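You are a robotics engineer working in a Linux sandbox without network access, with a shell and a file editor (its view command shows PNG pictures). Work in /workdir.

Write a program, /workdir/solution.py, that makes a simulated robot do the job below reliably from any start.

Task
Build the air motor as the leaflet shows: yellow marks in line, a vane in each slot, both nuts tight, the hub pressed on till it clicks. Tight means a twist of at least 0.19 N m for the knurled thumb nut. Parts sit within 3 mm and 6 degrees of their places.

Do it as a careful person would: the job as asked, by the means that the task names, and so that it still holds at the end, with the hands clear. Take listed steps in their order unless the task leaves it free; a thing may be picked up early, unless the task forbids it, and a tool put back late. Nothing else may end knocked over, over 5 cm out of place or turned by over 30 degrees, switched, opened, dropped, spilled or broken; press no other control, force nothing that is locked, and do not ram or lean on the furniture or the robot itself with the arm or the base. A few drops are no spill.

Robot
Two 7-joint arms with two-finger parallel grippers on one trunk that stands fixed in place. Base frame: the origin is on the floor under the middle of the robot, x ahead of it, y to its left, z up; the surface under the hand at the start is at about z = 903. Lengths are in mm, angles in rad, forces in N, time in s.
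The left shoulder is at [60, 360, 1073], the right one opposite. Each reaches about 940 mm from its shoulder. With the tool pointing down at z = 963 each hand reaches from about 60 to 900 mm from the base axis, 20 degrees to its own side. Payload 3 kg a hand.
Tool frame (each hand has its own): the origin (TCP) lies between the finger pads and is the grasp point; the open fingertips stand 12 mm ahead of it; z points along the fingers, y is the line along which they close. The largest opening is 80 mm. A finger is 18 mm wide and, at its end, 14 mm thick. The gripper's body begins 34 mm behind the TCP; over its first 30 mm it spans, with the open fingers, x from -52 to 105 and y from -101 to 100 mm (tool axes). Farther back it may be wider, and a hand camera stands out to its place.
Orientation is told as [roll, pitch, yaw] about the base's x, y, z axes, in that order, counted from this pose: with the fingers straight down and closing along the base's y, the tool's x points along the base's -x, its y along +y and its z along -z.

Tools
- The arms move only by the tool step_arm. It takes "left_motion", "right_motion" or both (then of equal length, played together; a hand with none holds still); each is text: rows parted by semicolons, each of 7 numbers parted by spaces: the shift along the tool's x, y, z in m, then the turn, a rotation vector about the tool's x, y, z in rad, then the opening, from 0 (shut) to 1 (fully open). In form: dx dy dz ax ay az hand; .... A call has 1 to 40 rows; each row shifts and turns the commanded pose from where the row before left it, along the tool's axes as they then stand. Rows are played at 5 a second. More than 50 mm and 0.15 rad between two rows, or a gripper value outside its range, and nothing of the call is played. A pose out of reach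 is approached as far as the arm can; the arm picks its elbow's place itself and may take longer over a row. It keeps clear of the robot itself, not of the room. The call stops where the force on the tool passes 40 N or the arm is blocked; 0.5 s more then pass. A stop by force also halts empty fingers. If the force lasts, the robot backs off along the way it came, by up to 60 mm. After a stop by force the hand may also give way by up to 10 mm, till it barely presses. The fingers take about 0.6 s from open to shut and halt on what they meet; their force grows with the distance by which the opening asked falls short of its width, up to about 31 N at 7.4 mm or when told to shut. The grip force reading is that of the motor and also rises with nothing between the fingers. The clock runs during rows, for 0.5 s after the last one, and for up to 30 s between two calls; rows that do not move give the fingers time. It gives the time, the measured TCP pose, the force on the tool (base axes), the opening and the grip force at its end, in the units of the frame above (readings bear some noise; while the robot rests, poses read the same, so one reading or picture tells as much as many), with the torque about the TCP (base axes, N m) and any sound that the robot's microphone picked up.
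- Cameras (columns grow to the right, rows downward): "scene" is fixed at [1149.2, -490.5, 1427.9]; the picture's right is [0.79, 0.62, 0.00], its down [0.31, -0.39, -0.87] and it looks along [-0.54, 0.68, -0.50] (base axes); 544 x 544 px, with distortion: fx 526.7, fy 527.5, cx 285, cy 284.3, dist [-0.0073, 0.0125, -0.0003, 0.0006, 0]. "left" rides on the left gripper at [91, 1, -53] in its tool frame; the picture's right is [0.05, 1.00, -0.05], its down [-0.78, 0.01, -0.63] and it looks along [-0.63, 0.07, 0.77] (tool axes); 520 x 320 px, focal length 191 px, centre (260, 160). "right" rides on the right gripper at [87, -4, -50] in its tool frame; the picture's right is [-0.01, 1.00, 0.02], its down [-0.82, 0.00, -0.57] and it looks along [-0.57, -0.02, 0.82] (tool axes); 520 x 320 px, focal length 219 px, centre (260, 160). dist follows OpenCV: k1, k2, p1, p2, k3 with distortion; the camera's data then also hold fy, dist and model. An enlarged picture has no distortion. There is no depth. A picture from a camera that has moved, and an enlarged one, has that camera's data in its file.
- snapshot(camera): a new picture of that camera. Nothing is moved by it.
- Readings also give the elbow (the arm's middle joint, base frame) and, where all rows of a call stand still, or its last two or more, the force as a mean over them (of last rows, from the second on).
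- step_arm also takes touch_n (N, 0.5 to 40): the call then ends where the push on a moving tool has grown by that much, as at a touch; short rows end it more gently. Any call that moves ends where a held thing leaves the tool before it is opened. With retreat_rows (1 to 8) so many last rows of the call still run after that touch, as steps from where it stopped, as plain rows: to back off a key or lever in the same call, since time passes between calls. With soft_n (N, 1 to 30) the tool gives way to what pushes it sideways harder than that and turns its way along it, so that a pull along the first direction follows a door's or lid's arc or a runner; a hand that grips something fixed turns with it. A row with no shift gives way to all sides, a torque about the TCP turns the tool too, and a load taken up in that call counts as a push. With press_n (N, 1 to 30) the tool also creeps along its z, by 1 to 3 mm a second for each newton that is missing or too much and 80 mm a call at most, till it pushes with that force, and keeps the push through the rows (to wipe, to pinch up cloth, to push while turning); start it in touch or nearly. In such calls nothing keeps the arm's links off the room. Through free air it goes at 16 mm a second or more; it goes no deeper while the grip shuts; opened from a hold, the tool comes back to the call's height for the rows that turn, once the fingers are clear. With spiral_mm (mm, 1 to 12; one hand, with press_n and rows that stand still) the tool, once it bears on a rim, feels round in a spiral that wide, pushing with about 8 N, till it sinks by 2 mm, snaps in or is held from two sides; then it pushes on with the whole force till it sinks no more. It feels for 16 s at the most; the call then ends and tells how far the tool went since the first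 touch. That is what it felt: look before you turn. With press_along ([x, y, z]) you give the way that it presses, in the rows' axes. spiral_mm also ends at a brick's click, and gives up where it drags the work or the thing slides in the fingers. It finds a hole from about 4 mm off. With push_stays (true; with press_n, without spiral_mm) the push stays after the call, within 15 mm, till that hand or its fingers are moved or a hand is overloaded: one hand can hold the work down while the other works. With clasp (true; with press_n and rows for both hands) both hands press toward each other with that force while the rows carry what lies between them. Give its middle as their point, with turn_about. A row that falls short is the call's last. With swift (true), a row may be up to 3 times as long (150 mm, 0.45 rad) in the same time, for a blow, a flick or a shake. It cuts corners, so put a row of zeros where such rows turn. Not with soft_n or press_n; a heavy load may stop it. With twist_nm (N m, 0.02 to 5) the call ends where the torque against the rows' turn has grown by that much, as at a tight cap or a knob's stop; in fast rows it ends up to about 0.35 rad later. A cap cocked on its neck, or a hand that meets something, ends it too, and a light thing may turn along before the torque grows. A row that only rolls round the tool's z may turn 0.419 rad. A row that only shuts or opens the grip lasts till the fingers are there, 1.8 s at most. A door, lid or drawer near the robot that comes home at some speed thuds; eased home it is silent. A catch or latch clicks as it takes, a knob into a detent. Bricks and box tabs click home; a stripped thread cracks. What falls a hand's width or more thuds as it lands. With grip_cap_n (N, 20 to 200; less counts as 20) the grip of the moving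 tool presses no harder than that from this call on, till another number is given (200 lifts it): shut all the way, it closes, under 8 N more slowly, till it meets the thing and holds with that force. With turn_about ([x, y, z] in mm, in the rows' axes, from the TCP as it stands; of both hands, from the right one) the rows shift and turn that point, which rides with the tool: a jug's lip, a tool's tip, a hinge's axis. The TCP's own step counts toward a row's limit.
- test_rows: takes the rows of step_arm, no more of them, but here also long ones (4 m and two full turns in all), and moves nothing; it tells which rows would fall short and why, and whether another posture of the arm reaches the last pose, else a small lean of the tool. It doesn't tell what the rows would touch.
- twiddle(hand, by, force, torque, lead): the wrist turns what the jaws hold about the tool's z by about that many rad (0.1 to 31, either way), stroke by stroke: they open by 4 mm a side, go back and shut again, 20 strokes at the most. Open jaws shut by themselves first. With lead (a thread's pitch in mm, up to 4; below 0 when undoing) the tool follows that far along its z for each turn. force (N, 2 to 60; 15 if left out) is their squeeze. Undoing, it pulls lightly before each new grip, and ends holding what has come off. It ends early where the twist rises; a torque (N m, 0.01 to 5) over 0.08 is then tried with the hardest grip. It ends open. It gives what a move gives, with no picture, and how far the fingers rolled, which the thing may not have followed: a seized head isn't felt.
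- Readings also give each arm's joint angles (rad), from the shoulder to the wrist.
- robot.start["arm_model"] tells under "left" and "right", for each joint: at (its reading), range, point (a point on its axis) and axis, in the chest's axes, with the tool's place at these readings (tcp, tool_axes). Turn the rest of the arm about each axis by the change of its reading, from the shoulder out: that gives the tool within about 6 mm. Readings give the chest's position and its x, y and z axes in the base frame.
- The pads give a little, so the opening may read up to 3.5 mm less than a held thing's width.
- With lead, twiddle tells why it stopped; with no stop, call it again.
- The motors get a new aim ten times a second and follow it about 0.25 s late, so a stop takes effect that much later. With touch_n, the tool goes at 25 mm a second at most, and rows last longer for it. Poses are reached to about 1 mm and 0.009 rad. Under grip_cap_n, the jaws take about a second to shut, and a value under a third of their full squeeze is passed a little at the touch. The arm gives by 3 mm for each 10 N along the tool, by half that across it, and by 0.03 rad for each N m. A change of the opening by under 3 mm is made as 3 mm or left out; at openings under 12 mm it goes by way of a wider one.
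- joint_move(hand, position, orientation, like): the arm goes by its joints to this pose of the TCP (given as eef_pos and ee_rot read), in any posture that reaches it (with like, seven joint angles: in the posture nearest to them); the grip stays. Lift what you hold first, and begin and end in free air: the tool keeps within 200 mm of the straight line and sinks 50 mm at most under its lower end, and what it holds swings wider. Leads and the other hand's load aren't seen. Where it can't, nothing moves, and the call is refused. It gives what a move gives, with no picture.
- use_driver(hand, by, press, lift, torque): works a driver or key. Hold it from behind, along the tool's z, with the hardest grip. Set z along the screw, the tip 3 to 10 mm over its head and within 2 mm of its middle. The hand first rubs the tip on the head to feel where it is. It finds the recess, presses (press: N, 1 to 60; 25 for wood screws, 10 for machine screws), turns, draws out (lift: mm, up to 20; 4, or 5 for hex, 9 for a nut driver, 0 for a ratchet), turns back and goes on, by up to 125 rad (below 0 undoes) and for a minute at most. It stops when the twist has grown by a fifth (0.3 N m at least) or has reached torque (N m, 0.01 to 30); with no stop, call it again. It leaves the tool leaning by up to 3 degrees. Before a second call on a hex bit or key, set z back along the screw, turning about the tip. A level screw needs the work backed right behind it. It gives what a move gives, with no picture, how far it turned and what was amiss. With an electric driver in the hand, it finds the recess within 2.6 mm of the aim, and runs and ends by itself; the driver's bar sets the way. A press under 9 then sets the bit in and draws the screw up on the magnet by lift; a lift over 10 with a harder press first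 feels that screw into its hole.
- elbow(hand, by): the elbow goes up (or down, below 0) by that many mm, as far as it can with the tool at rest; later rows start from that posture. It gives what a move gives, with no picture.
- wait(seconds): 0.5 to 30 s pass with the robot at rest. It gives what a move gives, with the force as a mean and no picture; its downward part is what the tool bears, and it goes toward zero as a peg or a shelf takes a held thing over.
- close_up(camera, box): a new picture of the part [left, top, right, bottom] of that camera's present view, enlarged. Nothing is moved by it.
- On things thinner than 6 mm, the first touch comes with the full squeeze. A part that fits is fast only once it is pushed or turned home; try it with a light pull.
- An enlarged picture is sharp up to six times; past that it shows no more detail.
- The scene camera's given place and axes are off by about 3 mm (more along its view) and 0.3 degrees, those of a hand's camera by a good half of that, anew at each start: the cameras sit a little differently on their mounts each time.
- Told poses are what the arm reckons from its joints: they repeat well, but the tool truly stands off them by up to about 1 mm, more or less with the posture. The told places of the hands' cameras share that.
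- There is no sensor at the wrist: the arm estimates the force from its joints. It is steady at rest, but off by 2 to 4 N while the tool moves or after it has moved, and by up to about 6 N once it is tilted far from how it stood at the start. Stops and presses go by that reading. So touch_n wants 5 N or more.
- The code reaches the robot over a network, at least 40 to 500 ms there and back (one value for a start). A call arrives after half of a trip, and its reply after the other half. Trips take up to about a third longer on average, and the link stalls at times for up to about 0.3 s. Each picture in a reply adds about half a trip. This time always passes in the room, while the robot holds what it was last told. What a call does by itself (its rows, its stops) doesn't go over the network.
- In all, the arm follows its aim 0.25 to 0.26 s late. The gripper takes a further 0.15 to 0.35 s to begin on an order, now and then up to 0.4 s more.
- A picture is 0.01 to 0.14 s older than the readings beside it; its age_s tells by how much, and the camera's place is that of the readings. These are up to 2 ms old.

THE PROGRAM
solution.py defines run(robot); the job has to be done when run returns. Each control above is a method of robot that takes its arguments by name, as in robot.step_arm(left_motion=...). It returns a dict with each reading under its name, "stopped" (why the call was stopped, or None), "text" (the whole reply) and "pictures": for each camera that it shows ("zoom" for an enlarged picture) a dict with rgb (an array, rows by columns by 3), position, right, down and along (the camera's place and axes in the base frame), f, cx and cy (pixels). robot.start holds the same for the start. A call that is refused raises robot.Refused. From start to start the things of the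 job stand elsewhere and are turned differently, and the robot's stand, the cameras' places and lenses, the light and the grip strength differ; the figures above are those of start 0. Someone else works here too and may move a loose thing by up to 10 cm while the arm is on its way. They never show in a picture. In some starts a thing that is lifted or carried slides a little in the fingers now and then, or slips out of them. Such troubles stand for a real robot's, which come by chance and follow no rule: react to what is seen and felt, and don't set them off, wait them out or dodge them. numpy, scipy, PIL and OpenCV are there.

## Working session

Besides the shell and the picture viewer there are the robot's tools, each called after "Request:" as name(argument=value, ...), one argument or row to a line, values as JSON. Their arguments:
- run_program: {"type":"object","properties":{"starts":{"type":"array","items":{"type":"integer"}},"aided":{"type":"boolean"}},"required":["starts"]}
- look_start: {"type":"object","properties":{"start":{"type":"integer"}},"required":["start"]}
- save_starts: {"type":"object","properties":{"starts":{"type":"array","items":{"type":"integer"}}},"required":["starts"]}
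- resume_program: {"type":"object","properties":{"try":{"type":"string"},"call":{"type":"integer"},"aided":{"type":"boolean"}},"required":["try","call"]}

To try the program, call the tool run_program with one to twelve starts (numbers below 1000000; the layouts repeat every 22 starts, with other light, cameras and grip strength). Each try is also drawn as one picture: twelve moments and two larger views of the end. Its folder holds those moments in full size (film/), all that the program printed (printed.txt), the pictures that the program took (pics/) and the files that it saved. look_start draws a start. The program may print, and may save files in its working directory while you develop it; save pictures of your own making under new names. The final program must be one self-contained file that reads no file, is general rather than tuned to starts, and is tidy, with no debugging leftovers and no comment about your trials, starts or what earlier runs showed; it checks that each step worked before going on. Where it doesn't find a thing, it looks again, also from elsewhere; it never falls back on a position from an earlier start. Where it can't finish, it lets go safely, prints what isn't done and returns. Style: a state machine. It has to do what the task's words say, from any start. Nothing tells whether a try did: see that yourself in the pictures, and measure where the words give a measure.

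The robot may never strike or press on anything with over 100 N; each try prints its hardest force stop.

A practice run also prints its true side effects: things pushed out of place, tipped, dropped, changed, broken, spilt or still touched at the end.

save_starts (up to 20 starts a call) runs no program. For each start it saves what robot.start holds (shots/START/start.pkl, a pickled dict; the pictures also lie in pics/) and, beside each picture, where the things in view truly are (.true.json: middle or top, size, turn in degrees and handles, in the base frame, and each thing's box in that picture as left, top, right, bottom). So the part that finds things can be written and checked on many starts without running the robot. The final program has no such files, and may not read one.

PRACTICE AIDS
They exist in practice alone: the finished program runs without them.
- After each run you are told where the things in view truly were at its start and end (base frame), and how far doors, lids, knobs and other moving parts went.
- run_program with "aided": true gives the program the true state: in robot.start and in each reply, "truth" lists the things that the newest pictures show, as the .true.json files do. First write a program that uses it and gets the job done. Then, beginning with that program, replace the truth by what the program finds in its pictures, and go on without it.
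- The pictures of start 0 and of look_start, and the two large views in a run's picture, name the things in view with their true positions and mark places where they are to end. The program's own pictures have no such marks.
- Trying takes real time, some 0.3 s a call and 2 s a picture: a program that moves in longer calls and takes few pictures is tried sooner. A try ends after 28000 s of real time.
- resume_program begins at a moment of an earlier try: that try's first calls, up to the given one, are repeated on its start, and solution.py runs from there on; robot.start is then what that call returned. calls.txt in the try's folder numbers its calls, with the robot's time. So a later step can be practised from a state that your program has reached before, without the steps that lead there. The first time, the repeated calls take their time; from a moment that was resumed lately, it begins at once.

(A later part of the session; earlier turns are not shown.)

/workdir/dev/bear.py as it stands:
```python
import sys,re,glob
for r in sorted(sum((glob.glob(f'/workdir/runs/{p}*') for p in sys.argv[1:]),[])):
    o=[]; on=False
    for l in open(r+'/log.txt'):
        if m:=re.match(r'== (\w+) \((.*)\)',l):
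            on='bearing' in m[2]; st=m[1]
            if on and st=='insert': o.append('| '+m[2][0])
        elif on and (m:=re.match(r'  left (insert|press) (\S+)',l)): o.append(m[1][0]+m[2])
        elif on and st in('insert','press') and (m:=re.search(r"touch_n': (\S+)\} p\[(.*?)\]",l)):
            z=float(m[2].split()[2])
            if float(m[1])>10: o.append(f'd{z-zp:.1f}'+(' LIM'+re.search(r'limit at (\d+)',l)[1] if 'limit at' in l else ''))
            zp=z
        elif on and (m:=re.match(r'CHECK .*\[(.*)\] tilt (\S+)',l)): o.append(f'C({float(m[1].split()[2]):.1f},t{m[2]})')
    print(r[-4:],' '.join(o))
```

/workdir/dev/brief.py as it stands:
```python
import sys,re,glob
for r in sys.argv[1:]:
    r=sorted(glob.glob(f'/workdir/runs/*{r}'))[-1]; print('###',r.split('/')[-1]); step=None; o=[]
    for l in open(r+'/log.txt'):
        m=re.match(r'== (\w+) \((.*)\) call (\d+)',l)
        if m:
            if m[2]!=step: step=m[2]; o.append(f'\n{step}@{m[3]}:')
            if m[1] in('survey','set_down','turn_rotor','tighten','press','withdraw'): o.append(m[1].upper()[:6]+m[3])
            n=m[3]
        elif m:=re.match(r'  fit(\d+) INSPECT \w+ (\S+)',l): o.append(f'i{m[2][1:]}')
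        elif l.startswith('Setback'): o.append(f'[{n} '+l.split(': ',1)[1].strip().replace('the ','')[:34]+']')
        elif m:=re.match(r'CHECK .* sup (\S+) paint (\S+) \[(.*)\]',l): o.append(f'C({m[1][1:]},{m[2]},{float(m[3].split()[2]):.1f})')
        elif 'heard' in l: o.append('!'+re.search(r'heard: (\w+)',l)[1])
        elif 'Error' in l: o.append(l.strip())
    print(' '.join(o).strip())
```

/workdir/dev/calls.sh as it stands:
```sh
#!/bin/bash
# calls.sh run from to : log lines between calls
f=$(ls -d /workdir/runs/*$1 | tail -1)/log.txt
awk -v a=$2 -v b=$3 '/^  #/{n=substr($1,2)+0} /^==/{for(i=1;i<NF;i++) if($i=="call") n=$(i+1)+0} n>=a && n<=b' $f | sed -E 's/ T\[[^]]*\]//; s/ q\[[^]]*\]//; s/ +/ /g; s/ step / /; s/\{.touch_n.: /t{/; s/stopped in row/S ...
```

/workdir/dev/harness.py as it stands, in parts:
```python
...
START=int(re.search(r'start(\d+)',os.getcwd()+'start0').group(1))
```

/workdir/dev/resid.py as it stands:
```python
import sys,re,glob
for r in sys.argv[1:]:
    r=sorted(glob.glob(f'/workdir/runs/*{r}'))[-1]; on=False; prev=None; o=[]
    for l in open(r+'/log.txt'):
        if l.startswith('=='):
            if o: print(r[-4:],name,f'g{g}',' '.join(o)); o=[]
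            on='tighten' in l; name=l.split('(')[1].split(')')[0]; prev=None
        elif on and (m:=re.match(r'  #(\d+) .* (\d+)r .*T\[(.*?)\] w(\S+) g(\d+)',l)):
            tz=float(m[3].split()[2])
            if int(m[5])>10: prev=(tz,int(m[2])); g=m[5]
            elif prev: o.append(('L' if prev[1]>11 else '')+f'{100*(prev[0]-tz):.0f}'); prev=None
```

Request:
run_program(
  starts=[2266,2267,2271,2272,2274,2275,2278,2279,2281,2283,2284,2287],
)

```text
start 2266: the program ran to its end; ended at 1021 s after 386 calls; force stops 0; side effects: none; picture: runs/034_start2266/film.png
truly, at the start (base frame, mm): ball bearing middle [606.0, 150.0, 924.0], turned -91.0 degrees; ball bearing middle [607.0, 215.0, 924.0], turned -91.0 degrees; slotted rotor middle [853.0, 79.0, 922.0], turned 138.0 degrees; red motor cylinder middle [705.0, 268.0, 933.0], turned 13.0 degrees; rotor vane middle [597.0, 108.0, 932.0], turned 106.0 degrees; rotor vane middle [597.0, 68.0, 932.0], turned 82.0 degrees; rotor vane middle [618.0, 29.0, 932.0], turned 104.0 degrees; rotor vane middle [612.0, -16.0, 932.0], turned 84.0 degrees; motor end plate middle [737.0, -138.0, 926.0], turned -37.0 degrees; knurled thumb nut middle [572.0, 78.0, 922.0], turned 76.0 degrees; knurled thumb nut middle [553.0, -21.0, 911.0], turned -24.0 degrees; orange drive hub middle [747.0, 181.0, 924.0], turned 39.0 degrees; vice jaw middle [537.0, -409.0, 972.0], slid to 0.0 (shut 0.0, open 80.0); air motor base middle [706.0, 28.0, 960.0], turned -91.0 degrees; motor kit board middle [678.0, 29.0, 914.0], turned -91.0 degrees; vice screw bar middle [462.0, -408.0, 949.0], turned to 0.0 degrees (shut 0.0, open 200.0)
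truly, at the end (base frame, mm): ball bearing middle [607.0, 215.0, 924.0], turned -91.0 degrees; slotted rotor middle [707.0, 28.0, 974.0], turned -92.0 degrees; red motor cylinder middle [707.0, 28.0, 963.0], turned -91.0 degrees; rotor vane middle [625.0, 134.0, 916.0], turned 145.0 degrees; rotor vane middle [707.0, 43.0, 962.0], turned -95.0 degrees; motor end plate middle [737.0, -138.0, 926.0], turned -37.0 degrees; knurled thumb nut middle [572.0, 78.0, 922.0], turned 77.0 degrees; knurled thumb nut middle [553.0, -21.0, 911.0], turned -24.0 degrees; orange drive hub middle [749.0, 181.0, 924.0], turned 11.0 degrees; vice jaw middle [537.0, -409.0, 972.0], slid to 0.0 (shut 0.0, open 80.0); vice screw bar middle [462.0, -408.0, 949.0], turned to 0.0 degrees (shut 0.0, open 200.0); motor leaflet middle [672.0, 584.0, 1036.0], turned -96.0 degrees
truly, parts that move: vice jaw slides from 0 (shut) to 80 (open) mm: 0 at the start, 0 to 0 on the way, 0 at the end; vice screw bar turns from 0 (shut) to 200 (open) degrees: 0 at the start, 0 to 0 on the way, 0 at the end
todo 6 calls 386 cpu 333 MB 378

start 2267: the program ran to its end; ended at 1169 s after 492 calls; force stops 0; side effects: none; picture: runs/034_start2267/film.png
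truly, at the start (base frame, mm): ball bearing middle [630.0, -93.0, 915.0], turned -101.0 degrees; ball bearing middle [643.0, -27.0, 915.0], turned -101.0 degrees; slotted rotor middle [804.0, -77.0, 942.0], turned 20.0 degrees; red motor cylinder middle [793.0, -8.0, 924.0], turned 24.0 degrees; rotor vane middle [594.0, -153.0, 923.0], turned 79.0 degrees; rotor vane middle [595.0, -181.0, 923.0], turned 72.0 degrees; rotor vane middle [602.0, -236.0, 923.0], turned 79.0 degrees; rotor vane middle [571.0, -293.0, 923.0], turned 92.0 degrees; motor end plate middle [697.0, -422.0, 918.0], turned -101.0 degrees; knurled thumb nut middle [588.0, -444.0, 912.0], turned -173.0 degrees; knurled thumb nut middle [544.0, -408.0, 912.0], turned -28.0 degrees; orange drive hub middle [743.0, -119.0, 915.0], turned -143.0 degrees; motor leaflet middle [777.0, 297.0, 1026.0], turned -101.0 degrees; vice jaw middle [465.0, -635.0, 962.0], slid to 0.0 (shut 0.0, open 80.0); air motor base middle [709.0, -235.0, 952.0], turned -101.0 degrees; motor kit board middle [681.0, -229.0, 904.0], turned -101.0 degrees
truly, at the end (base frame, mm): ball bearing middle [710.0, -235.0, 931.0], turned -102.0 degrees; ball bearing middle [710.0, -235.0, 982.0], turned -145.0 degrees; slotted rotor middle [710.0, -235.0, 966.0], turned -101.0 degrees; red motor cylinder middle [710.0, -236.0, 954.0], turned -101.0 degrees; rotor vane middle [726.0, -239.0, 954.0], turned -11.0 degrees; rotor vane middle [713.0, -221.0, 954.0], turned 77.0 degrees; rotor vane middle [697.0, -233.0, 954.0], turned -12.0 degrees; motor end plate middle [710.0, -236.0, 979.0], turned -101.0 degrees; knurled thumb nut middle [717.0, -198.0, 993.0], turned -90.0 degrees; knurled thumb nut middle [702.0, -273.0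, 993.0], turned 58.0 degrees; orange drive hub middle [710.0, -235.0, 1004.0], turned 119.0 degrees; vice jaw middle [465.0, -635.0, 962.0], slid to 0.0 (shut 0.0, open 80.0); vice screw bar middle [391.0, -621.0, 939.0], turned to 0.0 degrees (shut 0.0, open 200.0)
truly, parts that move: vice jaw slides from 0 (shut) to 80 (open) mm: 0 at the start, 0 to 0 on the way, 0 at the end; vice screw bar turns from 0 (shut) to 200 (open) degrees: 0 at the start, 0 to 0 on the way, 0 at the end
todo 0 calls 492 cpu 273 MB 614

start 2271: the program ran to its end; ended at 1228 s after 500 calls; force stops 2, the hardest at 41 N; side effects: none; picture: runs/034_start2271/film.png
truly, at the start (base frame, mm): ball bearing middle [675.0, -146.0, 920.0], turned -101.0 degrees; ball bearing middle [688.0, -80.0, 920.0], turned -101.0 degrees; slotted rotor middle [594.0, -405.0, 947.0], turned -32.0 degrees; red motor cylinder middle [901.0, -58.0, 925.0], turned -81.0 degrees; rotor vane middle [647.0, -200.0, 928.0], turned 91.0 degrees; rotor vane middle [636.0, -241.0, 928.0], turned 83.0 degrees; rotor vane middle [634.0, -314.0, 928.0], turned 74.0 degrees; rotor vane middle [651.0, -329.0, 928.0], turned 88.0 degrees; motor end plate middle [751.0, -481.0, 920.0], turned 19.0 degrees; knurled thumb nut middle [595.0, -485.0, 917.0], turned -149.0 degrees; knurled thumb nut middle [710.0, -563.0, 908.0], turned -153.0 degrees; orange drive hub middle [576.0, -308.0, 909.0], turned 176.0 degrees; vice jaw middle [509.0, -688.0, 967.0], slid to 0.0 (shut 0.0, open 80.0); vice screw bar middle [436.0, -674.0, 944.0], turned to 0.0 degrees (shut 0.0, open 200.0); motor kit board middle [726.0, -282.0, 909.0], turned -101.0 degrees; air motor base middle [754.0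, -288.0, 957.0], turned -101.0 degrees
truly, at the end (base frame, mm): ball bearing middle [755.0, -288.0, 936.0], turned -92.0 degrees; ball bearing middle [755.0, -289.0, 987.0], turned -124.0 degrees; red motor cylinder middle [755.0, -289.0, 959.0], turned -101.0 degrees; rotor vane middle [770.0, -291.0, 959.0], turned -12.0 degrees; rotor vane middle [752.0, -304.0, 959.0], turned -99.0 degrees; rotor vane middle [742.0, -286.0, 959.0], turned -9.0 degrees; rotor vane middle [758.0, -275.0, 959.0], turned -99.0 degrees; motor end plate middle [755.0, -289.0, 984.0], turned 79.0 degrees; knurled thumb nut middle [747.0, -326.0, 998.0], turned -14.0 degrees; knurled thumb nut middle [762.0, -251.0, 998.0], turned 16.0 degrees; orange drive hub middle [755.0, -289.0, 1009.0], turned -142.0 degrees; vice screw bar middle [436.0, -674.0, 944.0], turned to 0.0 degrees (shut 0.0, open 200.0); vice jaw middle [509.0, -688.0, 967.0], slid to 0.0 (shut 0.0, open 80.0)
truly, parts that move: vice jaw slides from 0 (shut) to 80 (open) mm: 0 at the start, 0 to 0 on the way, 0 at the end; vice screw bar turns from 0 (shut) to 200 (open) degrees: 0 at the start, 0 to 0 on the way, 0 at the end
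todo 0 calls 500 cpu 229 MB 614

start 2272: the program ran to its end; ended at 1514 s after 599 calls; force stops 0; side effects: none; picture: runs/034_start2272/film.png
truly, at the start (base frame, mm): ball bearing middle [652.0, -83.0, 916.0], turned -101.0 degrees; ball bearing middle [665.0, -17.0, 916.0], turned -101.0 degrees; slotted rotor middle [787.0, -75.0, 944.0], turned 147.0 degrees; red motor cylinder middle [744.0, 10.0, 925.0], turned 155.0 degrees; rotor vane middle [628.0, -125.0, 924.0], turned 94.0 degrees; rotor vane middle [615.0, -182.0, 924.0], turned 66.0 degrees; rotor vane middle [627.0, -249.0, 924.0], turned 77.0 degrees; rotor vane middle [601.0, -275.0, 924.0], turned 86.0 degrees; motor end plate middle [720.0, -414.0, 919.0], turned -101.0 degrees; knurled thumb nut middle [800.0, -442.0, 905.0], turned 71.0 degrees; knurled thumb nut middle [819.0, -175.0, 913.0], turned 99.0 degrees; orange drive hub middle [618.0, -307.0, 916.0], turned 0.0 degrees; vice jaw middle [488.0, -626.0, 963.0], slid to 0.0 (shut 0.0, open 80.0); vice screw bar middle [414.0, -612.0, 940.0], turned to 0.0 degrees (shut 0.0, open 200.0); motor leaflet middle [786.0, 303.0, 1027.0], turned -106.0 degrees; air motor base middle [732.0, -226.0, 953.0], turned -101.0 degrees
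truly, at the end (base frame, mm): ball bearing middle [733.0, -226.0, 932.0], turned -103.0 degrees; ball bearing middle [733.0, -226.0, 983.0], turned -133.0 degrees; slotted rotor middle [733.0, -226.0, 967.0], turned -101.0 degrees; red motor cylinder middle [733.0, -226.0, 956.0], turned -101.0 degrees; rotor vane middle [749.0, -229.0, 955.0], turned -10.0 degrees; rotor vane middle [720.0, -224.0, 955.0], turned 171.0 degrees; rotor vane middle [736.0, -213.0, 955.0], turned 80.0 degrees; motor end plate middle [733.0, -226.0, 981.0], turned -101.0 degrees; knurled thumb nut middle [726.0, -264.0, 995.0], turned 64.0 degrees; knurled thumb nut middle [740.0, -188.0, 995.0], turned 3.0 degrees; orange drive hub middle [733.0, -226.0, 1006.0], turned 29.0 degrees; vice jaw middle [488.0, -626.0, 963.0], slid to 0.0 (shut 0.0, open 80.0); vice screw bar middle [414.0, -612.0, 940.0], turned to 0.0 degrees (shut 0.0, open 200.0)
truly, parts that move: vice jaw slides from 0 (shut) to 80 (open) mm: 0 at the start, 0 to 0 on the way, 0 at the end; vice screw bar turns from 0 (shut) to 200 (open) degrees: 0 at the start, 0 to 0 on the way, 0 at the end
todo 0 calls 599 cpu 359 MB 614

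start 2274: the program ran to its end; ended at 1398 s after 510 calls; force stops 0; side effects: none; picture: runs/034_start2274/film.png
truly, at the start (base frame, mm): ball bearing middle [612.0, -26.0, 919.0], turned -105.0 degrees; ball bearing middle [629.0, 41.0, 919.0], turned -2.0 degrees; slotted rotor middle [661.0, 99.0, 947.0], turned 171.0 degrees; red motor cylinder middle [801.0, -18.0, 928.0], turned -133.0 degrees; rotor vane middle [575.0, -73.0, 927.0], turned 92.0 degrees; rotor vane middle [566.0, -147.0, 927.0], turned 66.0 degrees; rotor vane middle [573.0, -172.0, 927.0], turned 77.0 degrees; rotor vane middle [550.0, -206.0, 927.0], turned 70.0 degrees; motor end plate middle [659.0, -372.0, 922.0], turned -105.0 degrees; knurled thumb nut middle [462.0, -355.0, 907.0], turned -98.0 degrees; knurled thumb nut middle [772.0, -154.0, 916.0], turned 49.0 degrees; orange drive hub middle [537.0, -250.0, 919.0], turned -63.0 degrees; vice jaw middle [413.0, -562.0, 965.0], slid to 0.0 (shut 0.0, open 80.0); vice screw bar middle [341.0, -543.0, 942.0], turned to 0.0 degrees (shut 0.0, open 200.0); air motor base middle [684.0, -178.0, 957.0], turned -105.0 degrees; motor leaflet middle [775.0, 327.0, 1028.0], turned -101.0 degrees
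truly, at the end (base frame, mm): ball bearing middle [685.0, -178.0, 935.0], turned -109.0 degrees; ball bearing middle [685.0, -178.0, 988.0], turned -21.0 degrees; slotted rotor middle [685.0, -178.0, 971.0], turned -103.0 degrees; red motor cylinder middle [685.0, -177.0, 959.0], turned -105.0 degrees; rotor vane middle [700.0, -181.0, 959.0], turned -14.0 degrees; rotor vane middle [671.0, -174.0, 959.0], turned 169.0 degrees; rotor vane middle [688.0, -164.0, 959.0], turned -102.0 degrees; rotor vane middle [681.0, -193.0, 959.0], turned -101.0 degrees; motor end plate middle [685.0, -178.0, 985.0], turned -105.0 degrees; knurled thumb nut middle [674.0, -216.0, 1000.0], turned 110.0 degrees; knurled thumb nut middle [695.0, -140.0, 1000.0], turned 43.0 degrees; orange drive hub middle [685.0, -178.0, 1011.0], turned 165.0 degrees; vice jaw middle [413.0, -562.0, 965.0], slid to 0.0 (shut 0.0, open 80.0); vice screw bar middle [341.0, -543.0, 942.0], turned to 0.0 degrees (shut 0.0, open 200.0)
truly, parts that move: vice jaw slides from 0 (shut) to 80 (open) mm: 0 at the start, 0 to 0 on the way, 0 at the end; vice screw bar turns from 0 (shut) to 200 (open) degrees: 0 at the start, 0 to 0 on the way, 0 at the end
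todo 0 calls 510 cpu 227 MB 614

start 2275: the program ran to its end; ended at 1344 s after 508 calls; force stops 0; side effects: none; picture: runs/034_start2275/film.png
truly, at the start (base frame, mm): ball bearing middle [592.0, 258.0, 918.0], turned -75.0 degrees; ball bearing middle [575.0, 325.0, 918.0], turned -75.0 degrees; slotted rotor middle [563.0, 372.0, 946.0], turned 171.0 degrees; red motor cylinder middle [664.0, 392.0, 927.0], turned -126.0 degrees; rotor vane middle [592.0, 190.0, 926.0], turned 88.0 degrees; rotor vane middle [629.0, 164.0, 926.0], turned 115.0 degrees; rotor vane middle [640.0, 122.0, 926.0], turned 122.0 degrees; rotor vane middle [628.0, 84.0, 926.0], turned 104.0 degrees; motor end plate middle [792.0, 1.0, 920.0], turned 68.0 degrees; knurled thumb nut middle [843.0, 58.0, 915.0], turned 14.0 degrees; knurled thumb nut middle [652.0, -121.0, 915.0], turned -74.0 degrees; orange drive hub middle [772.0, 287.0, 918.0], turned -37.0 degrees; motor leaflet middle [561.0, 658.0, 1028.0], turned -78.0 degrees; motor kit board middle [702.0, 152.0, 906.0], turned -75.0 degrees; vice screw bar middle [610.0, -326.0, 941.0], turned to 0.0 degrees (shut 0.0, open 200.0); vice jaw middle [682.0, -308.0, 964.0], slid to 0.0 (shut 0.0, open 80.0)
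truly, at the end (base frame, mm): ball bearing middle [731.0, 159.0, 935.0], turned -88.0 degrees; ball bearing middle [731.0, 159.0, 988.0], turned -82.0 degrees; slotted rotor middle [731.0, 159.0, 971.0], turned -165.0 degrees; red motor cylinder middle [731.0, 160.0, 959.0], turned -76.0 degrees; rotor vane middle [746.0, 164.0, 958.0], turned -165.0 degrees; rotor vane middle [717.0, 156.0, 958.0], turned 17.0 degrees; rotor vane middle [727.0, 173.0, 958.0], turned 108.0 degrees; rotor vane middle [735.0, 144.0, 958.0], turned 108.0 degrees; motor end plate middle [731.0, 159.0, 985.0], turned 104.0 degrees; knurled thumb nut middle [741.0, 121.0, 1000.0], turned -166.0 degrees; knurled thumb nut middle [721.0, 198.0, 1000.0], turned 93.0 degrees; orange drive hub middle [731.0, 159.0, 1011.0], turned -115.0 degrees; motor leaflet middle [561.0, 658.0, 1028.0], turned -78.0 degrees; vice screw bar middle [610.0, -326.0, 941.0], turned to 0.0 degrees (shut 0.0, open 200.0)
truly, parts that move: vice screw bar turns from 0 (shut) to 200 (open) degrees: 0 at the start, 0 to 0 on the way, 0 at the end; vice jaw slides from 0 (shut) to 80 (open) mm: 0 at the start, 0 to 0 on the way, 0 at the end
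todo 0 calls 508 cpu 228 MB 612

start 2278: the program ran to its end; ended at 1177 s after 506 calls; force stops 0; side effects: none; picture: runs/034_start2278/film.png
truly, at the start (base frame, mm): ball bearing middle [643.0, -13.0, 922.0], turned -153.0 degrees; ball bearing middle [647.0, 56.0, 922.0], turned -93.0 degrees; slotted rotor middle [703.0, 128.0, 950.0], turned 75.0 degrees; red motor cylinder middle [784.0, 4.0, 931.0], turned 63.0 degrees; rotor vane middle [628.0, -86.0, 930.0], turned 93.0 degrees; rotor vane middle [652.0, -99.0, 930.0], turned 89.0 degrees; rotor vane middle [616.0, -142.0, 930.0], turned 72.0 degrees; rotor vane middle [619.0, -212.0, 930.0], turned 105.0 degrees; motor end plate middle [745.0, -346.0, 925.0], turned -105.0 degrees; knurled thumb nut middle [686.0, 29.0, 919.0], turned -127.0 degrees; knurled thumb nut middle [571.0, -408.0, 909.0], turned 48.0 degrees; orange drive hub middle [825.0, -184.0, 922.0], turned -61.0 degrees; motor leaflet middle [729.0, 408.0, 1032.0], turned -95.0 degrees; air motor base middle [744.0, -146.0, 959.0], turned -93.0 degrees; motor kit board middle [714.0, -144.0, 910.0], turned -93.0 degrees; vice jaw middle [555.0, -576.0, 968.0], slid to 0.0 (shut 0.0, open 80.0)
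truly, at the end (base frame, mm): ball bearing middle [745.0, -146.0, 938.0], turned 114.0 degrees; ball bearing middle [745.0, -146.0, 990.0], turned -138.0 degrees; slotted rotor middle [745.0, -146.0, 974.0], turned 178.0 degrees; red motor cylinder middle [745.0, -146.0, 962.0], turned -93.0 degrees; rotor vane middle [745.0, -162.0, 961.0], turned -90.0 degrees; rotor vane middle [746.0, -131.0, 961.0], turned -90.0 degrees; rotor vane middle [731.0, -145.0, 961.0], turned 180.0 degrees; rotor vane middle [760.0, -146.0, 961.0], turned -3.0 degrees; motor end plate middle [745.0, -146.0, 988.0], turned -93.0 degrees; knurled thumb nut middle [743.0, -185.0, 1002.0], turned 93.0 degrees; knurled thumb nut middle [747.0, -107.0, 1002.0], turned 37.0 degrees; orange drive hub middle [745.0, -146.0, 1013.0], turned -134.0 degrees; vice screw bar middle [480.0, -572.0, 945.0], turned to 0.0 degrees (shut 0.0, open 200.0); vice jaw middle [555.0, -576.0, 968.0], slid to 0.0 (shut 0.0, open 80.0); motor leaflet middle [729.0, 408.0, 1032.0], turned -95.0 degrees
truly, parts that move: vice jaw slides from 0 (shut) to 80 (open) mm: 0 at the start, 0 to 0 on the way, 0 at the end; vice screw bar turns from 0 (shut) to 200 (open) degrees: 0 at the start, 0 to 0 on the way, 0 at the end
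todo 0 calls 506 cpu 253 MB 614

start 2279: the program ran to its end; ended at 1029 s after 363 calls; force stops 0; side effects: wv coupling on the floor; picture: runs/034_start2279/film.png
truly, at the start (base frame, mm): ball bearing middle [677.0, 143.0, 916.0], turned -81.0 degrees; ball bearing middle [667.0, 209.0, 916.0], turned -132.0 degrees; slotted rotor middle [843.0, 251.0, 943.0], turned -60.0 degrees; red motor cylinder middle [722.0, 275.0, 925.0], turned -161.0 degrees; rotor vane middle [698.0, 98.0, 924.0], turned 87.0 degrees; rotor vane middle [678.0, 36.0, 924.0], turned 111.0 degrees; rotor vane middle [710.0, 14.0, 924.0], turned 89.0 degrees; rotor vane middle [712.0, -20.0, 924.0], turned 89.0 degrees; motor end plate middle [855.0, -145.0, 919.0], turned 106.0 degrees; knurled thumb nut middle [803.0, 170.0, 913.0], turned -5.0 degrees; knurled thumb nut middle [732.0, -217.0, 913.0], turned -104.0 degrees; orange drive hub middle [652.0, -101.0, 905.0], turned -169.0 degrees; motor leaflet middle [682.0, 577.0, 1027.0], turned -78.0 degrees; vice jaw middle [703.0, -421.0, 963.0], slid to 0.0 (shut 0.0, open 80.0); vice screw bar middle [629.0, -433.0, 940.0], turned to 0.0 degrees (shut 0.0, open 200.0)
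truly, at the end (base frame, mm): ball bearing middle [667.0, 208.0, 916.0], turned -132.0 degrees; slotted rotor middle [798.0, 38.0, 966.0], turned 30.0 degrees; red motor cylinder middle [798.0, 38.0, 955.0], turned -81.0 degrees; rotor vane middle [791.0, 50.0, 954.0], turned -58.0 degrees; rotor vane middle [787.0, 31.0, 954.0], turned 32.0 degrees; rotor vane middle [806.0, 24.0, 954.0], turned -58.0 degrees; rotor vane middle [811.0, 45.0, 954.0], turned 31.0 degrees; motor end plate middle [709.0, -94.0, 912.0], turned 1.0 degrees; knurled thumb nut middle [803.0, 170.0, 913.0], turned -5.0 degrees; knurled thumb nut middle [732.0, -218.0, 913.0], turned -104.0 degrees; orange drive hub middle [469.0, -793.0, 5.0], turned 135.0 degrees; vice screw bar middle [629.0, -433.0, 940.0], turned to 0.0 degrees (shut 0.0, open 200.0); motor leaflet middle [682.0, 577.0, 1027.0], turned -78.0 degrees; vice jaw middle [703.0, -421.0, 963.0], slid to 0.0 (shut 0.0, open 80.0)
truly, parts that move: vice jaw slides from 0 (shut) to 80 (open) mm: 0 at the start, 0 to 0 on the way, 0 at the end; vice screw bar turns from 0 (shut) to 200 (open) degrees: 0 at the start, 0 to 0 on the way, 0 at the end
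todo 5 calls 363 cpu 281 MB 280

start 2281: the program ran to its end; ended at 1345 s after 531 calls; force stops 1, the hardest at 86 N; side effects: none; picture: runs/034_start2281/film.png
truly, at the start (base frame, mm): ball bearing middle [713.0, -93.0, 912.0], turned -100.0 degrees; ball bearing middle [725.0, -27.0, 912.0], turned -100.0 degrees; slotted rotor middle [782.0, -50.0, 939.0], turned -116.0 degrees; red motor cylinder middle [875.0, -91.0, 921.0], turned 3.0 degrees; rotor vane middle [677.0, -150.0, 920.0], turned 89.0 degrees; rotor vane middle [714.0, -178.0, 920.0], turned 64.0 degrees; rotor vane middle [672.0, -242.0, 920.0], turned 90.0 degrees; rotor vane middle [669.0, -293.0, 920.0], turned 84.0 degrees; motor end plate middle [785.0, -419.0, 916.0], turned -100.0 degrees; knurled thumb nut middle [712.0, -324.0, 909.0], turned -167.0 degrees; knurled thumb nut middle [686.0, -448.0, 909.0], turned 83.0 degrees; orange drive hub middle [678.0, -496.0, 901.0], turned 172.0 degrees; vice screw bar middle [481.0, -623.0, 936.0], turned to 0.0 degrees (shut 0.0, open 200.0); vice jaw middle [555.0, -637.0, 959.0], slid to 0.0 (shut 0.0, open 80.0)
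truly, at the end (base frame, mm): ball bearing middle [795.0, -232.0, 928.0], turned 165.0 degrees; ball bearing middle [795.0, -232.0, 979.0], turned -101.0 degrees; slotted rotor middle [795.0, -232.0, 962.0], turned -9.0 degrees; red motor cylinder middle [794.0, -232.0, 951.0], turned -100.0 degrees; rotor vane middle [809.0, -235.0, 951.0], turned -9.0 degrees; rotor vane middle [797.0, -218.0, 951.0], turned 82.0 degrees; rotor vane middle [781.0, -230.0, 951.0], turned 173.0 degrees; rotor vane middle [793.0, -247.0, 951.0], turned -98.0 degrees; motor end plate middle [795.0, -232.0, 976.0], turned -100.0 degrees; knurled thumb nut middle [788.0, -270.0, 990.0], turned 120.0 degrees; knurled thumb nut middle [802.0, -195.0, 990.0], turned 17.0 degrees; orange drive hub middle [795.0, -232.0, 1001.0], turned 179.0 degrees; vice screw bar middle [481.0, -623.0, 936.0], turned to 0.0 degrees (shut 0.0, open 200.0); vice jaw middle [555.0, -637.0, 959.0], slid to 0.0 (shut 0.0, open 80.0)
truly, parts that move: vice screw bar turns from 0 (shut) to 200 (open) degrees: 0 at the start, 0 to 0 on the way, 0 at the end; vice jaw slides from 0 (shut) to 80 (open) mm: 0 at the start, 0 to 0 on the way, 0 at the end
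todo 0 calls 531 cpu 258 MB 615

start 2283: the program ran to its end; ended at 1295 s after 507 calls; force stops 1, the hardest at 40 N; side effects: none; picture: runs/034_start2283/film.png
truly, at the start (base frame, mm): ball bearing middle [655.0, -26.0, 930.0], turned -93.0 degrees; ball bearing middle [659.0, 42.0, 930.0], turned -93.0 degrees; slotted rotor middle [715.0, 98.0, 958.0], turned -71.0 degrees; red motor cylinder middle [812.0, 23.0, 939.0], turned 84.0 degrees; rotor vane middle [631.0, -70.0, 938.0], turned 88.0 degrees; rotor vane middle [649.0, -131.0, 938.0], turned 87.0 degrees; rotor vane middle [637.0, -197.0, 938.0], turned 100.0 degrees; rotor vane middle [654.0, -217.0, 938.0], turned 85.0 degrees; motor end plate middle [769.0, -351.0, 933.0], turned -93.0 degrees; knurled thumb nut middle [614.0, -148.0, 927.0], turned -38.0 degrees; knurled thumb nut middle [847.0, -324.0, 917.0], turned -131.0 degrees; orange drive hub middle [619.0, -359.0, 930.0], turned 104.0 degrees; motor leaflet middle [742.0, 380.0, 1040.0], turned -89.0 degrees; motor kit board middle [726.0, -158.0, 919.0], turned -93.0 degrees; air motor base middle [755.0, -159.0, 968.0], turned -93.0 degrees; vice jaw middle [567.0, -589.0, 976.0], slid to 0.0 (shut 0.0, open 80.0)
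truly, at the end (base frame, mm): ball bearing middle [757.0, -160.0, 947.0], turned -87.0 degrees; ball bearing middle [757.0, -160.0, 998.0], turned -116.0 degrees; slotted rotor middle [757.0, -160.0, 982.0], turned -2.0 degrees; red motor cylinder middle [757.0, -160.0, 970.0], turned -93.0 degrees; rotor vane middle [772.0, -160.0, 970.0], turned -2.0 degrees; rotor vane middle [757.0, -145.0, 970.0], turned 90.0 degrees; rotor vane middle [756.0, -176.0, 970.0], turned -90.0 degrees; motor end plate middle [757.0, -160.0, 996.0], turned -93.0 degrees; knurled thumb nut middle [759.0, -121.0, 1010.0], turned -148.0 degrees; knurled thumb nut middle [754.0, -199.0, 1010.0], turned 135.0 degrees; orange drive hub middle [757.0, -160.0, 1021.0], turned -163.0 degrees; vice screw bar middle [492.0, -585.0, 953.0], turned to 0.0 degrees (shut 0.0, open 200.0); vice jaw middle [567.0, -589.0, 976.0], slid to 0.0 (shut 0.0, open 80.0)
truly, parts that move: vice jaw slides from 0 (shut) to 80 (open) mm: 0 at the start, 0 to 0 on the way, 0 at the end; vice screw bar turns from 0 (shut) to 200 (open) degrees: 0 at the start, 0 to 0 on the way, 0 at the end
todo 0 calls 507 cpu 234 MB 614

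start 2284: the program ran to its end; ended at 1309 s after 520 calls; force stops 0; side effects: none; picture: runs/034_start2284/film.png
truly, at the start (base frame, mm): ball bearing middle [627.0, -61.0, 922.0], turned -94.0 degrees; ball bearing middle [631.0, 8.0, 922.0], turned -94.0 degrees; slotted rotor middle [644.0, 70.0, 950.0], turned -94.0 degrees; red motor cylinder middle [806.0, -13.0, 931.0], turned -56.0 degrees; rotor vane middle [618.0, -100.0, 931.0], turned 74.0 degrees; rotor vane middle [606.0, -190.0, 931.0], turned 85.0 degrees; rotor vane middle [623.0, -230.0, 931.0], turned 91.0 degrees; rotor vane middle [619.0, -279.0, 931.0], turned 97.0 degrees; motor end plate middle [750.0, -373.0, 924.0], turned -89.0 degrees; knurled thumb nut middle [818.0, -348.0, 910.0], turned -43.0 degrees; knurled thumb nut middle [579.0, -231.0, 919.0], turned 90.0 degrees; orange drive hub middle [587.0, -123.0, 922.0], turned 62.0 degrees; vice jaw middle [535.0, -625.0, 969.0], slid to 0.0 (shut 0.0, open 80.0); motor kit board middle [697.0, -195.0, 911.0], turned -94.0 degrees; air motor base middle [727.0, -197.0, 960.0], turned -94.0 degrees; vice screw bar middle [460.0, -620.0, 946.0], turned to 0.0 degrees (shut 0.0, open 200.0)
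truly, at the end (base frame, mm): ball bearing middle [728.0, -197.0, 939.0], turned -88.0 degrees; ball bearing middle [728.0, -197.0, 992.0], turned -126.0 degrees; slotted rotor middle [728.0, -197.0, 975.0], turned -3.0 degrees; red motor cylinder middle [728.0, -198.0, 963.0], turned -94.0 degrees; rotor vane middle [744.0, -198.0, 962.0], turned -3.0 degrees; rotor vane middle [715.0, -197.0, 962.0], turned 178.0 degrees; rotor vane middle [729.0, -183.0, 962.0], turned 89.0 degrees; rotor vane middle [727.0, -213.0, 962.0], turned -91.0 degrees; motor end plate middle [728.0, -198.0, 989.0], turned -94.0 degrees; knurled thumb nut middle [730.0, -158.0, 1003.0], turned -150.0 degrees; knurled thumb nut middle [725.0, -237.0, 1003.0], turned -27.0 degrees; orange drive hub middle [728.0, -197.0, 1015.0], turned 86.0 degrees; vice screw bar middle [460.0, -620.0, 946.0], turned to 0.0 degrees (shut 0.0, open 200.0); vice jaw middle [535.0, -625.0, 969.0], slid to 0.0 (shut 0.0, open 80.0); motor leaflet middle [721.0, 364.0, 1032.0], turned -93.0 degrees
truly, parts that move: vice jaw slides from 0 (shut) to 80 (open) mm: 0 at the start, 0 to 0 on the way, 0 at the end; vice screw bar turns from 0 (shut) to 200 (open) degrees: 0 at the start, 0 to 0 on the way, 0 at the end
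todo 0 calls 520 cpu 258 MB 614

start 2287: the program ran to its end; ended at 1703 s after 830 calls; force stops 0; side effects: none; picture: runs/034_start2287/film.png
truly, at the start (base frame, mm): ball bearing middle [589.0, 204.0, 913.0], turned -85.0 degrees; ball bearing middle [583.0, 272.0, 913.0], turned -85.0 degrees; slotted rotor middle [792.0, 65.0, 941.0], turned -94.0 degrees; red motor cylinder middle [736.0, 293.0, 922.0], turned -144.0 degrees; rotor vane middle [598.0, 173.0, 921.0], turned 100.0 degrees; rotor vane middle [572.0, 110.0, 921.0], turned 114.0 degrees; rotor vane middle [590.0, 70.0, 921.0], turned 104.0 degrees; rotor vane middle [612.0, 39.0, 921.0], turned 105.0 degrees; motor end plate middle [742.0, -75.0, 915.0], turned -126.0 degrees; knurled thumb nut middle [815.0, -4.0, 899.0], turned -92.0 degrees; knurled thumb nut middle [603.0, -39.0, 910.0], turned 62.0 degrees; orange drive hub middle [775.0, -192.0, 901.0], turned -68.0 degrees; motor leaflet middle [612.0, 610.0, 1024.0], turned -84.0 degrees; vice jaw middle [582.0, -364.0, 960.0], slid to 0.0 (shut 0.0, open 80.0); vice screw bar middle [507.0, -371.0, 937.0], turned to 0.0 degrees (shut 0.0, open 200.0); motor kit board middle [677.0, 86.0, 902.0], turned -85.0 degrees
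truly, at the end (base frame, mm): ball bearing middle [704.0, 86.0, 981.0], turned -102.0 degrees; slotted rotor middle [704.0, 86.0, 965.0], turned 4.0 degrees; red motor cylinder middle [704.0, 86.0, 953.0], turned -87.0 degrees; motor end plate middle [704.0, 86.0, 979.0], turned -87.0 degrees; knurled thumb nut middle [702.0, 125.0, 993.0], turned -46.0 degrees; knurled thumb nut middle [706.0, 48.0, 993.0], turned 91.0 degrees; orange drive hub middle [775.0, -192.0, 901.0], turned -69.0 degrees; vice screw bar middle [507.0, -371.0, 937.0], turned to 0.0 degrees (shut 0.0, open 200.0); vice jaw middle [582.0, -364.0, 960.0], slid to 0.0 (shut 0.0, open 80.0); motor leaflet middle [612.0, 610.0, 1024.0], turned -84.0 degrees
truly, parts that move: vice jaw slides from 0 (shut) to 80 (open) mm: 0 at the start, 0 to 0 on the way, 0 at the end; vice screw bar turns from 0 (shut) to 200 (open) degrees: 0 at the start, 0 to 0 on the way, 0 at the end
todo 1 calls 830 cpu 359 MB 330
```

```bash
cd /workdir && cat > dev/odd.sh <<'E'
#!/bin/bash
# odd.sh START.. : brief log without the routine steps
python3 /workdir/dev/brief.py "$@" | grep -vP "^(vane \d|rotor|cylinder|end plate|upper bearing|lower bearing|nut \d)@\d+: (SURVEY15 )?i\.[6789]\d (TURN_R\d+ |PRESS\d+ PRESS\d+ |SET_DO\d+ i\.[789]\d )?(TIGHTE\d+ )?C\([^)]*\) ?$|^done|^hub@\d+: i\.[6789]\d SET_DO\d+ i\.[789]\d PRESS\d+ !snap C\([^)]*\) ?$" | cut -c1-420
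E
chmod +x dev/odd.sh
dev/odd.sh 2266 2267 2271 2272 2274 2275 2278 2279 2281 2283 2284 2287; python3 dev/bear.py 034; python3 dev/resid.py 2267 2271 2272 2274 2275 2278 2281 2283 2284 2287 | awk '{printf "%s:%s:%d ", $1,$4,NF-4}'
```

```text
### 034_start2266
rotor@86: i.68 SET_DO100 i.22 SURVEY107 i.71 C(.76,1.00,0.2) 
vane 3@218: i.93 TURN_R222 [234 left arm was stopped in row 4 (lef] SURVEY237 i.91 [260 fingers met something else or miss] i.91 C(.53,1.00,0.4) 
vane 4@287: i.94 TURN_R291 [297 fingers met something else or miss] i.92 [308 fingers met something else or miss] i.94 [319 fingers met something else or miss] i.93 [330 fingers met something else or miss] i.94 [339 fingers met something else or miss] i.95 [350 fingers met something else or miss] i.94 [359 fingers met something else or miss] i.94 [368 fingers met something else or miss] i.91 [379 fingers met somethin
### 034_start2267
cylinder@109: i.91 SET_DO121 i.91 [128 right arm was stopped in row 5 (ri] SURVEY135 i.92 C(.92,0.60,-0.1) 
### 034_start2271
end plate@247: i.86 [251 fingers met something else or miss] i.93 C(.95,1.00,0.6) 
nut 2@384: i.25 SET_DO396 i.75 TIGHTE417 C(.61,0.96,-0.4) 
### 034_start2272
lower bearing@0: SURVEY15 i.97 [70 right arm was stopped in row 12 (r] C(.45,1.00,2.3) C(.41,1.00,1.9) [77 part is not in its place] SURVEY84 i.21 i.22 i.56 SET_DO122 i.97 PRESS140 PRESS143 C(.90,1.00,0.0) 
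upper bearing@339: i.96 PRESS355 PRESS358 C(.91,1.00,-0.4) PRESS368 C(.91,1.00,-0.4) 
nut 2@442: i.13 SET_DO454 i.77 [461 part is not where it was] i.00 SURVEY468 i.73 TIGHTE504 C(.56,0.97,-0.3) 
hub@542: i.84 [546 fingers met something else or miss] i.79 [555 fingers met something else or miss] i.79 SET_DO573 i.85 PRESS591 !snap C(.70,1.00,-0.4) 
### 034_start2274
nut 2@370: i.03 i.02 i.88 SET_DO393 i.75 TIGHTE416 C(.56,0.97,0.4) 
### 034_start2275
### 034_start2278
nut 1@297: i.48 i.80 TIGHTE319 C(.63,0.91,-0.7) 
hub@452: i.81 SET_DO464 i.86 SET_DO479 i.86 PRESS497 !snap C(.57,1.00,-0.4) 
### 034_start2279
cylinder@109: i.80 [113 part is not where it was] i.00 SURVEY120 i.86 C(.87,0.54,-0.3) 
end plate@263: i.82 SET_DO276 !thud !thud i.87 [283 fingers met something else or miss] i.79 [294 fingers met something else or miss] i.75 [303 fingers met something else or miss] i.79 [312 fingers met something else or miss] i.81 [321 fingers met something else or miss] i.77 [330 fingers met something else or miss] i.79 [339 fingers met something else or miss] i.91 [348 fingers met something else or miss] i.92 [357 
### 034_start2281
lower bearing@0: SURVEY15 i.99 [70 right arm was stopped in row 26 (r] C(.62,1.00,1.7) PRESS77 C(.62,1.00,2.6) PRESS87 C(.64,1.00,3.2) PRESS97 C(.91,1.00,-0.1) 
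hub@477: i.80 SET_DO489 i.81 SET_DO504 i.86 PRESS522 !snap C(.70,1.00,-0.3) 
### 034_start2283
nut 1@295: i.60 [299 fingers met something else or miss] i.88 SET_DO316 i.78 TIGHTE337 C(.60,0.53,0.0) 
### 034_start2284
end plate@231: i.90 [235 part is not where it was] i.09 SURVEY242 i.83 C(.96,0.99,0.1) 
nut 2@396: i.52 i.25 i.86 TIGHTE422 C(.60,0.96,0.6) 
### 034_start2287
nut 1@289: i.42 i.36 i.39 i.38 i.78 TIGHTE326 C(.64,0.97,0.0) 
hub@467: i.00 SURVEY471 i.25 i.27 i.24 i.14 i.27 SURVEY510 i.24 SURVEY558 i.26 i.29 SURVEY610 SURVEY653 i.27 SURVEY700 SURVEY743 SURVEY786 WITHDR829
2266 | l i-0.7 d-0.5 p5.6 d-5.1 C(-0.1,t0.4)
2267 | l i0.3 d-1.6 p4.9 d-4.2 C(0.1,t0.5) | u i18.2 d-19.0 p6.4 d-5.7 C(-0.1,t0.9)
2271 | l i0.0 d-1.8 p5.2 d-5.4 LIM41 C(-0.2,t0.2) | u i16.4 d-17.0 p4.4 d-4.3 LIM41 C(-0.2,t0.3)
2272 C(2.3,t0.6) C(1.9,t2.4) | l i0.4 d-1.7 p5.6 d-4.9 C(0.0,t0.3) | u i17.1 d-13.9 p10.6 d-5.8 C(-0.4,t0.2) p0.0 d-0.1 C(-0.4,t0.6)
2274 | l i-0.4 d-0.8 p6.1 d-5.4 C(0.0,t0.3) | u i17.7 d-18.4 p6.9 d-6.4 C(-0.4,t0.9)
2275 | l i0.0 d-1.6 p4.9 d-4.7 C(-0.2,t0.9) | u i16.9 d-17.8 p6.0 d-6.0 C(-0.6,t0.3)
2278 | l i0.2 d-1.7 p5.4 d-5.5 C(-0.6,t0.2) | u i17.4 d-17.6 p6.4 d-6.3 C(-0.4,t0.5)
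2279 | l i-0.7 d-1.8 p5.6 d-5.5 C(-0.0,t0.4)
2281 C(1.7,t1.3) p6.8 d-0.2 C(2.6,t1.2) p6.5 d0.0 C(3.2,t2.4) p6.7 d-5.8 LIM86 C(-0.1,t0.7) | u i13.7 d-16.3 p6.0 d-5.8 C(-0.5,t0.6)
2283 | l i1.2 d-1.0 p5.3 d-4.9 C(0.2,t0.3) | u i16.7 d-18.1 p4.5 d-4.3 LIM40 C(0.1,t0.3)
2284 | l i0.2 d-1.7 p5.3 d-5.4 C(0.6,t0.6) | u i13.8 d-16.9 p6.3 d-6.3 C(-0.7,t0.7)
2287 | l i0.6 d-1.0 p6.1 d-6.0 C(-0.2,t0.7) | u i13.6 d-16.0 p5.7 d-5.5 C(-0.2,t0.8)
2267:g33:12 2267:g33:13 2271:g28:17 2271:g27:12 2272:g34:13 2272:g34:10 2274:g25:20 2274:g25:16 2275:g28:18 2275:g28:20 2278:g34:13 2278:g34:15 2281:g31:25 2281:g31:16 2283:g40:18 2283:g40:14 2284:g31:20 2284:g31:17 2287:g39:19 2287:g39:16 
```

```bash
cd /workdir && dev/calls.sh 034_start2266 296 312 150 | grep -v "w80\|w79"; grep -h "left grasp\|  plan .*cost" runs/034_start2266/log.txt | tail -42 | grep -B4 "left grasp" | grep "left grasp" | tr '\n' ' '
```

```text
 #296 733s l 8r p[ 706.9 29.3 1046. ] F[ 2.3 0.3 -2.7] w19.1 g0 
 fit090 sight_rotor ['rotor'] sup 0.90 d[-0.08 -0.25 -0.03] r[-0.01 -0.15 -1.43] at[706.54 28.34 973.48] tilt 0.2
== plan (vane 4) call 297
 plan 0.5s None
 plan 0.4s left cost 0.38 grip 0.00 at[ 3.25 0. 39.47] z[ 0. 0. -1.] pick 0.04 z[-0. -0. -1.] x[-1. 0.04 0. ]
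 plan 0.2s right cost 28.57 grip 9.43 at[ 0. 10.95 23.16] z[-0. -0.87 -0.5 ] pick 12.32 z[ 0.45 0.2 -0.87] x[-0.79 -0.36 -0.5 ]
 plan 0.2s left cost 29.56 grip 9.43 at[ 0. 10.95 23.16] z[-0. -0.87 -0.5 ] pick 12.50 z[ 0.45 0.2 -0.87] x[-0.79 -0.36 -0.5 ]
 plan 0.2s None
== grasp (vane 4) call 297
 #298 744s l 33r p[ 400.3 450.6 1290. ] F[-1.2 1.1 -2. ] w19.1 g0 
 #299 753s r 40r p[ 638.3 100.5 1031.3] F[-2.3 -2.7 -1.4] w39.4 g0 
 #300 755s r 5r p[619.5 133. 961. ] F[-0.7 -1.6 -0.2] w39.4 g0 
 fit091 grasp ['vane'] sup 0.94 d[-0.03 0.34 0.03] r[ 0.08 -0.11 0.12] at[625.09 134.61 916.28] tilt 89.8
 #302 759s r 14r t{8.0} p[621.3 132.8 936.9] F[ 1.3 -0.7 -0.1] w39.4 g0 STOP 13 : touch
 #303 760s r 7r t{8.0} p[621.4 132.8 936.7] F[ 2.3 -0.1 1.1] w39.4 g0 STOP 5 : touch
 left grasp 9.5
Setback in GRASP: the fingers met something else or missed the part
== recover (vane 4) call 303
 #304 762s r 6r p[619.7 132.1 971.7] F[-1.1 -1.7 -1.3] w39.4 g0 
== inspect (vane 4) call 304
 found vane 1s 0.92 [625. 134. 916.] t90
 fit092 INSPECT vane 0.92
== plan (vane 4) call 308
 plan 0.6s None
 plan 0.6s left cost 0.46 grip 0.00 at[ 3.25 0. 39.47] z[ 0. 0. -1.] pick 0.08 z[-0. -0. -1.] x[-1. 0.04 0. ]
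 plan 0.2s left cost 33.96 grip 9.43 at[ 0. 11.56 21.93] z[-0. -0.92 -0.38] pick 12.49 z[ 0.33 0.19 -0.92] x[-0.83 -0.4 -0.38]
 plan 0.2s None
 plan 0.2s None
== grasp (vane 4) call 308
 #311 796s l 27r p[621.2 132.9 962.5] F[-1. 0. 0.2] w39.0 g0 
 fit093 grasp ['vane'] sup 0.96 d[-0.03 -0.33 -0.14] r[ 0.22 0.15 -0.17] at[624.85 134.17 916.02] tilt 90.0
  left grasp -0.3   left grasp -0.5   left grasp 3.8   left grasp -0.7   left grasp 9.5   left grasp 10.9   left grasp 3.2   left grasp 11.7   left grasp 3.2   left grasp 11.7   left grasp 11.7   left grasp 12.6   left grasp 8.3 
```

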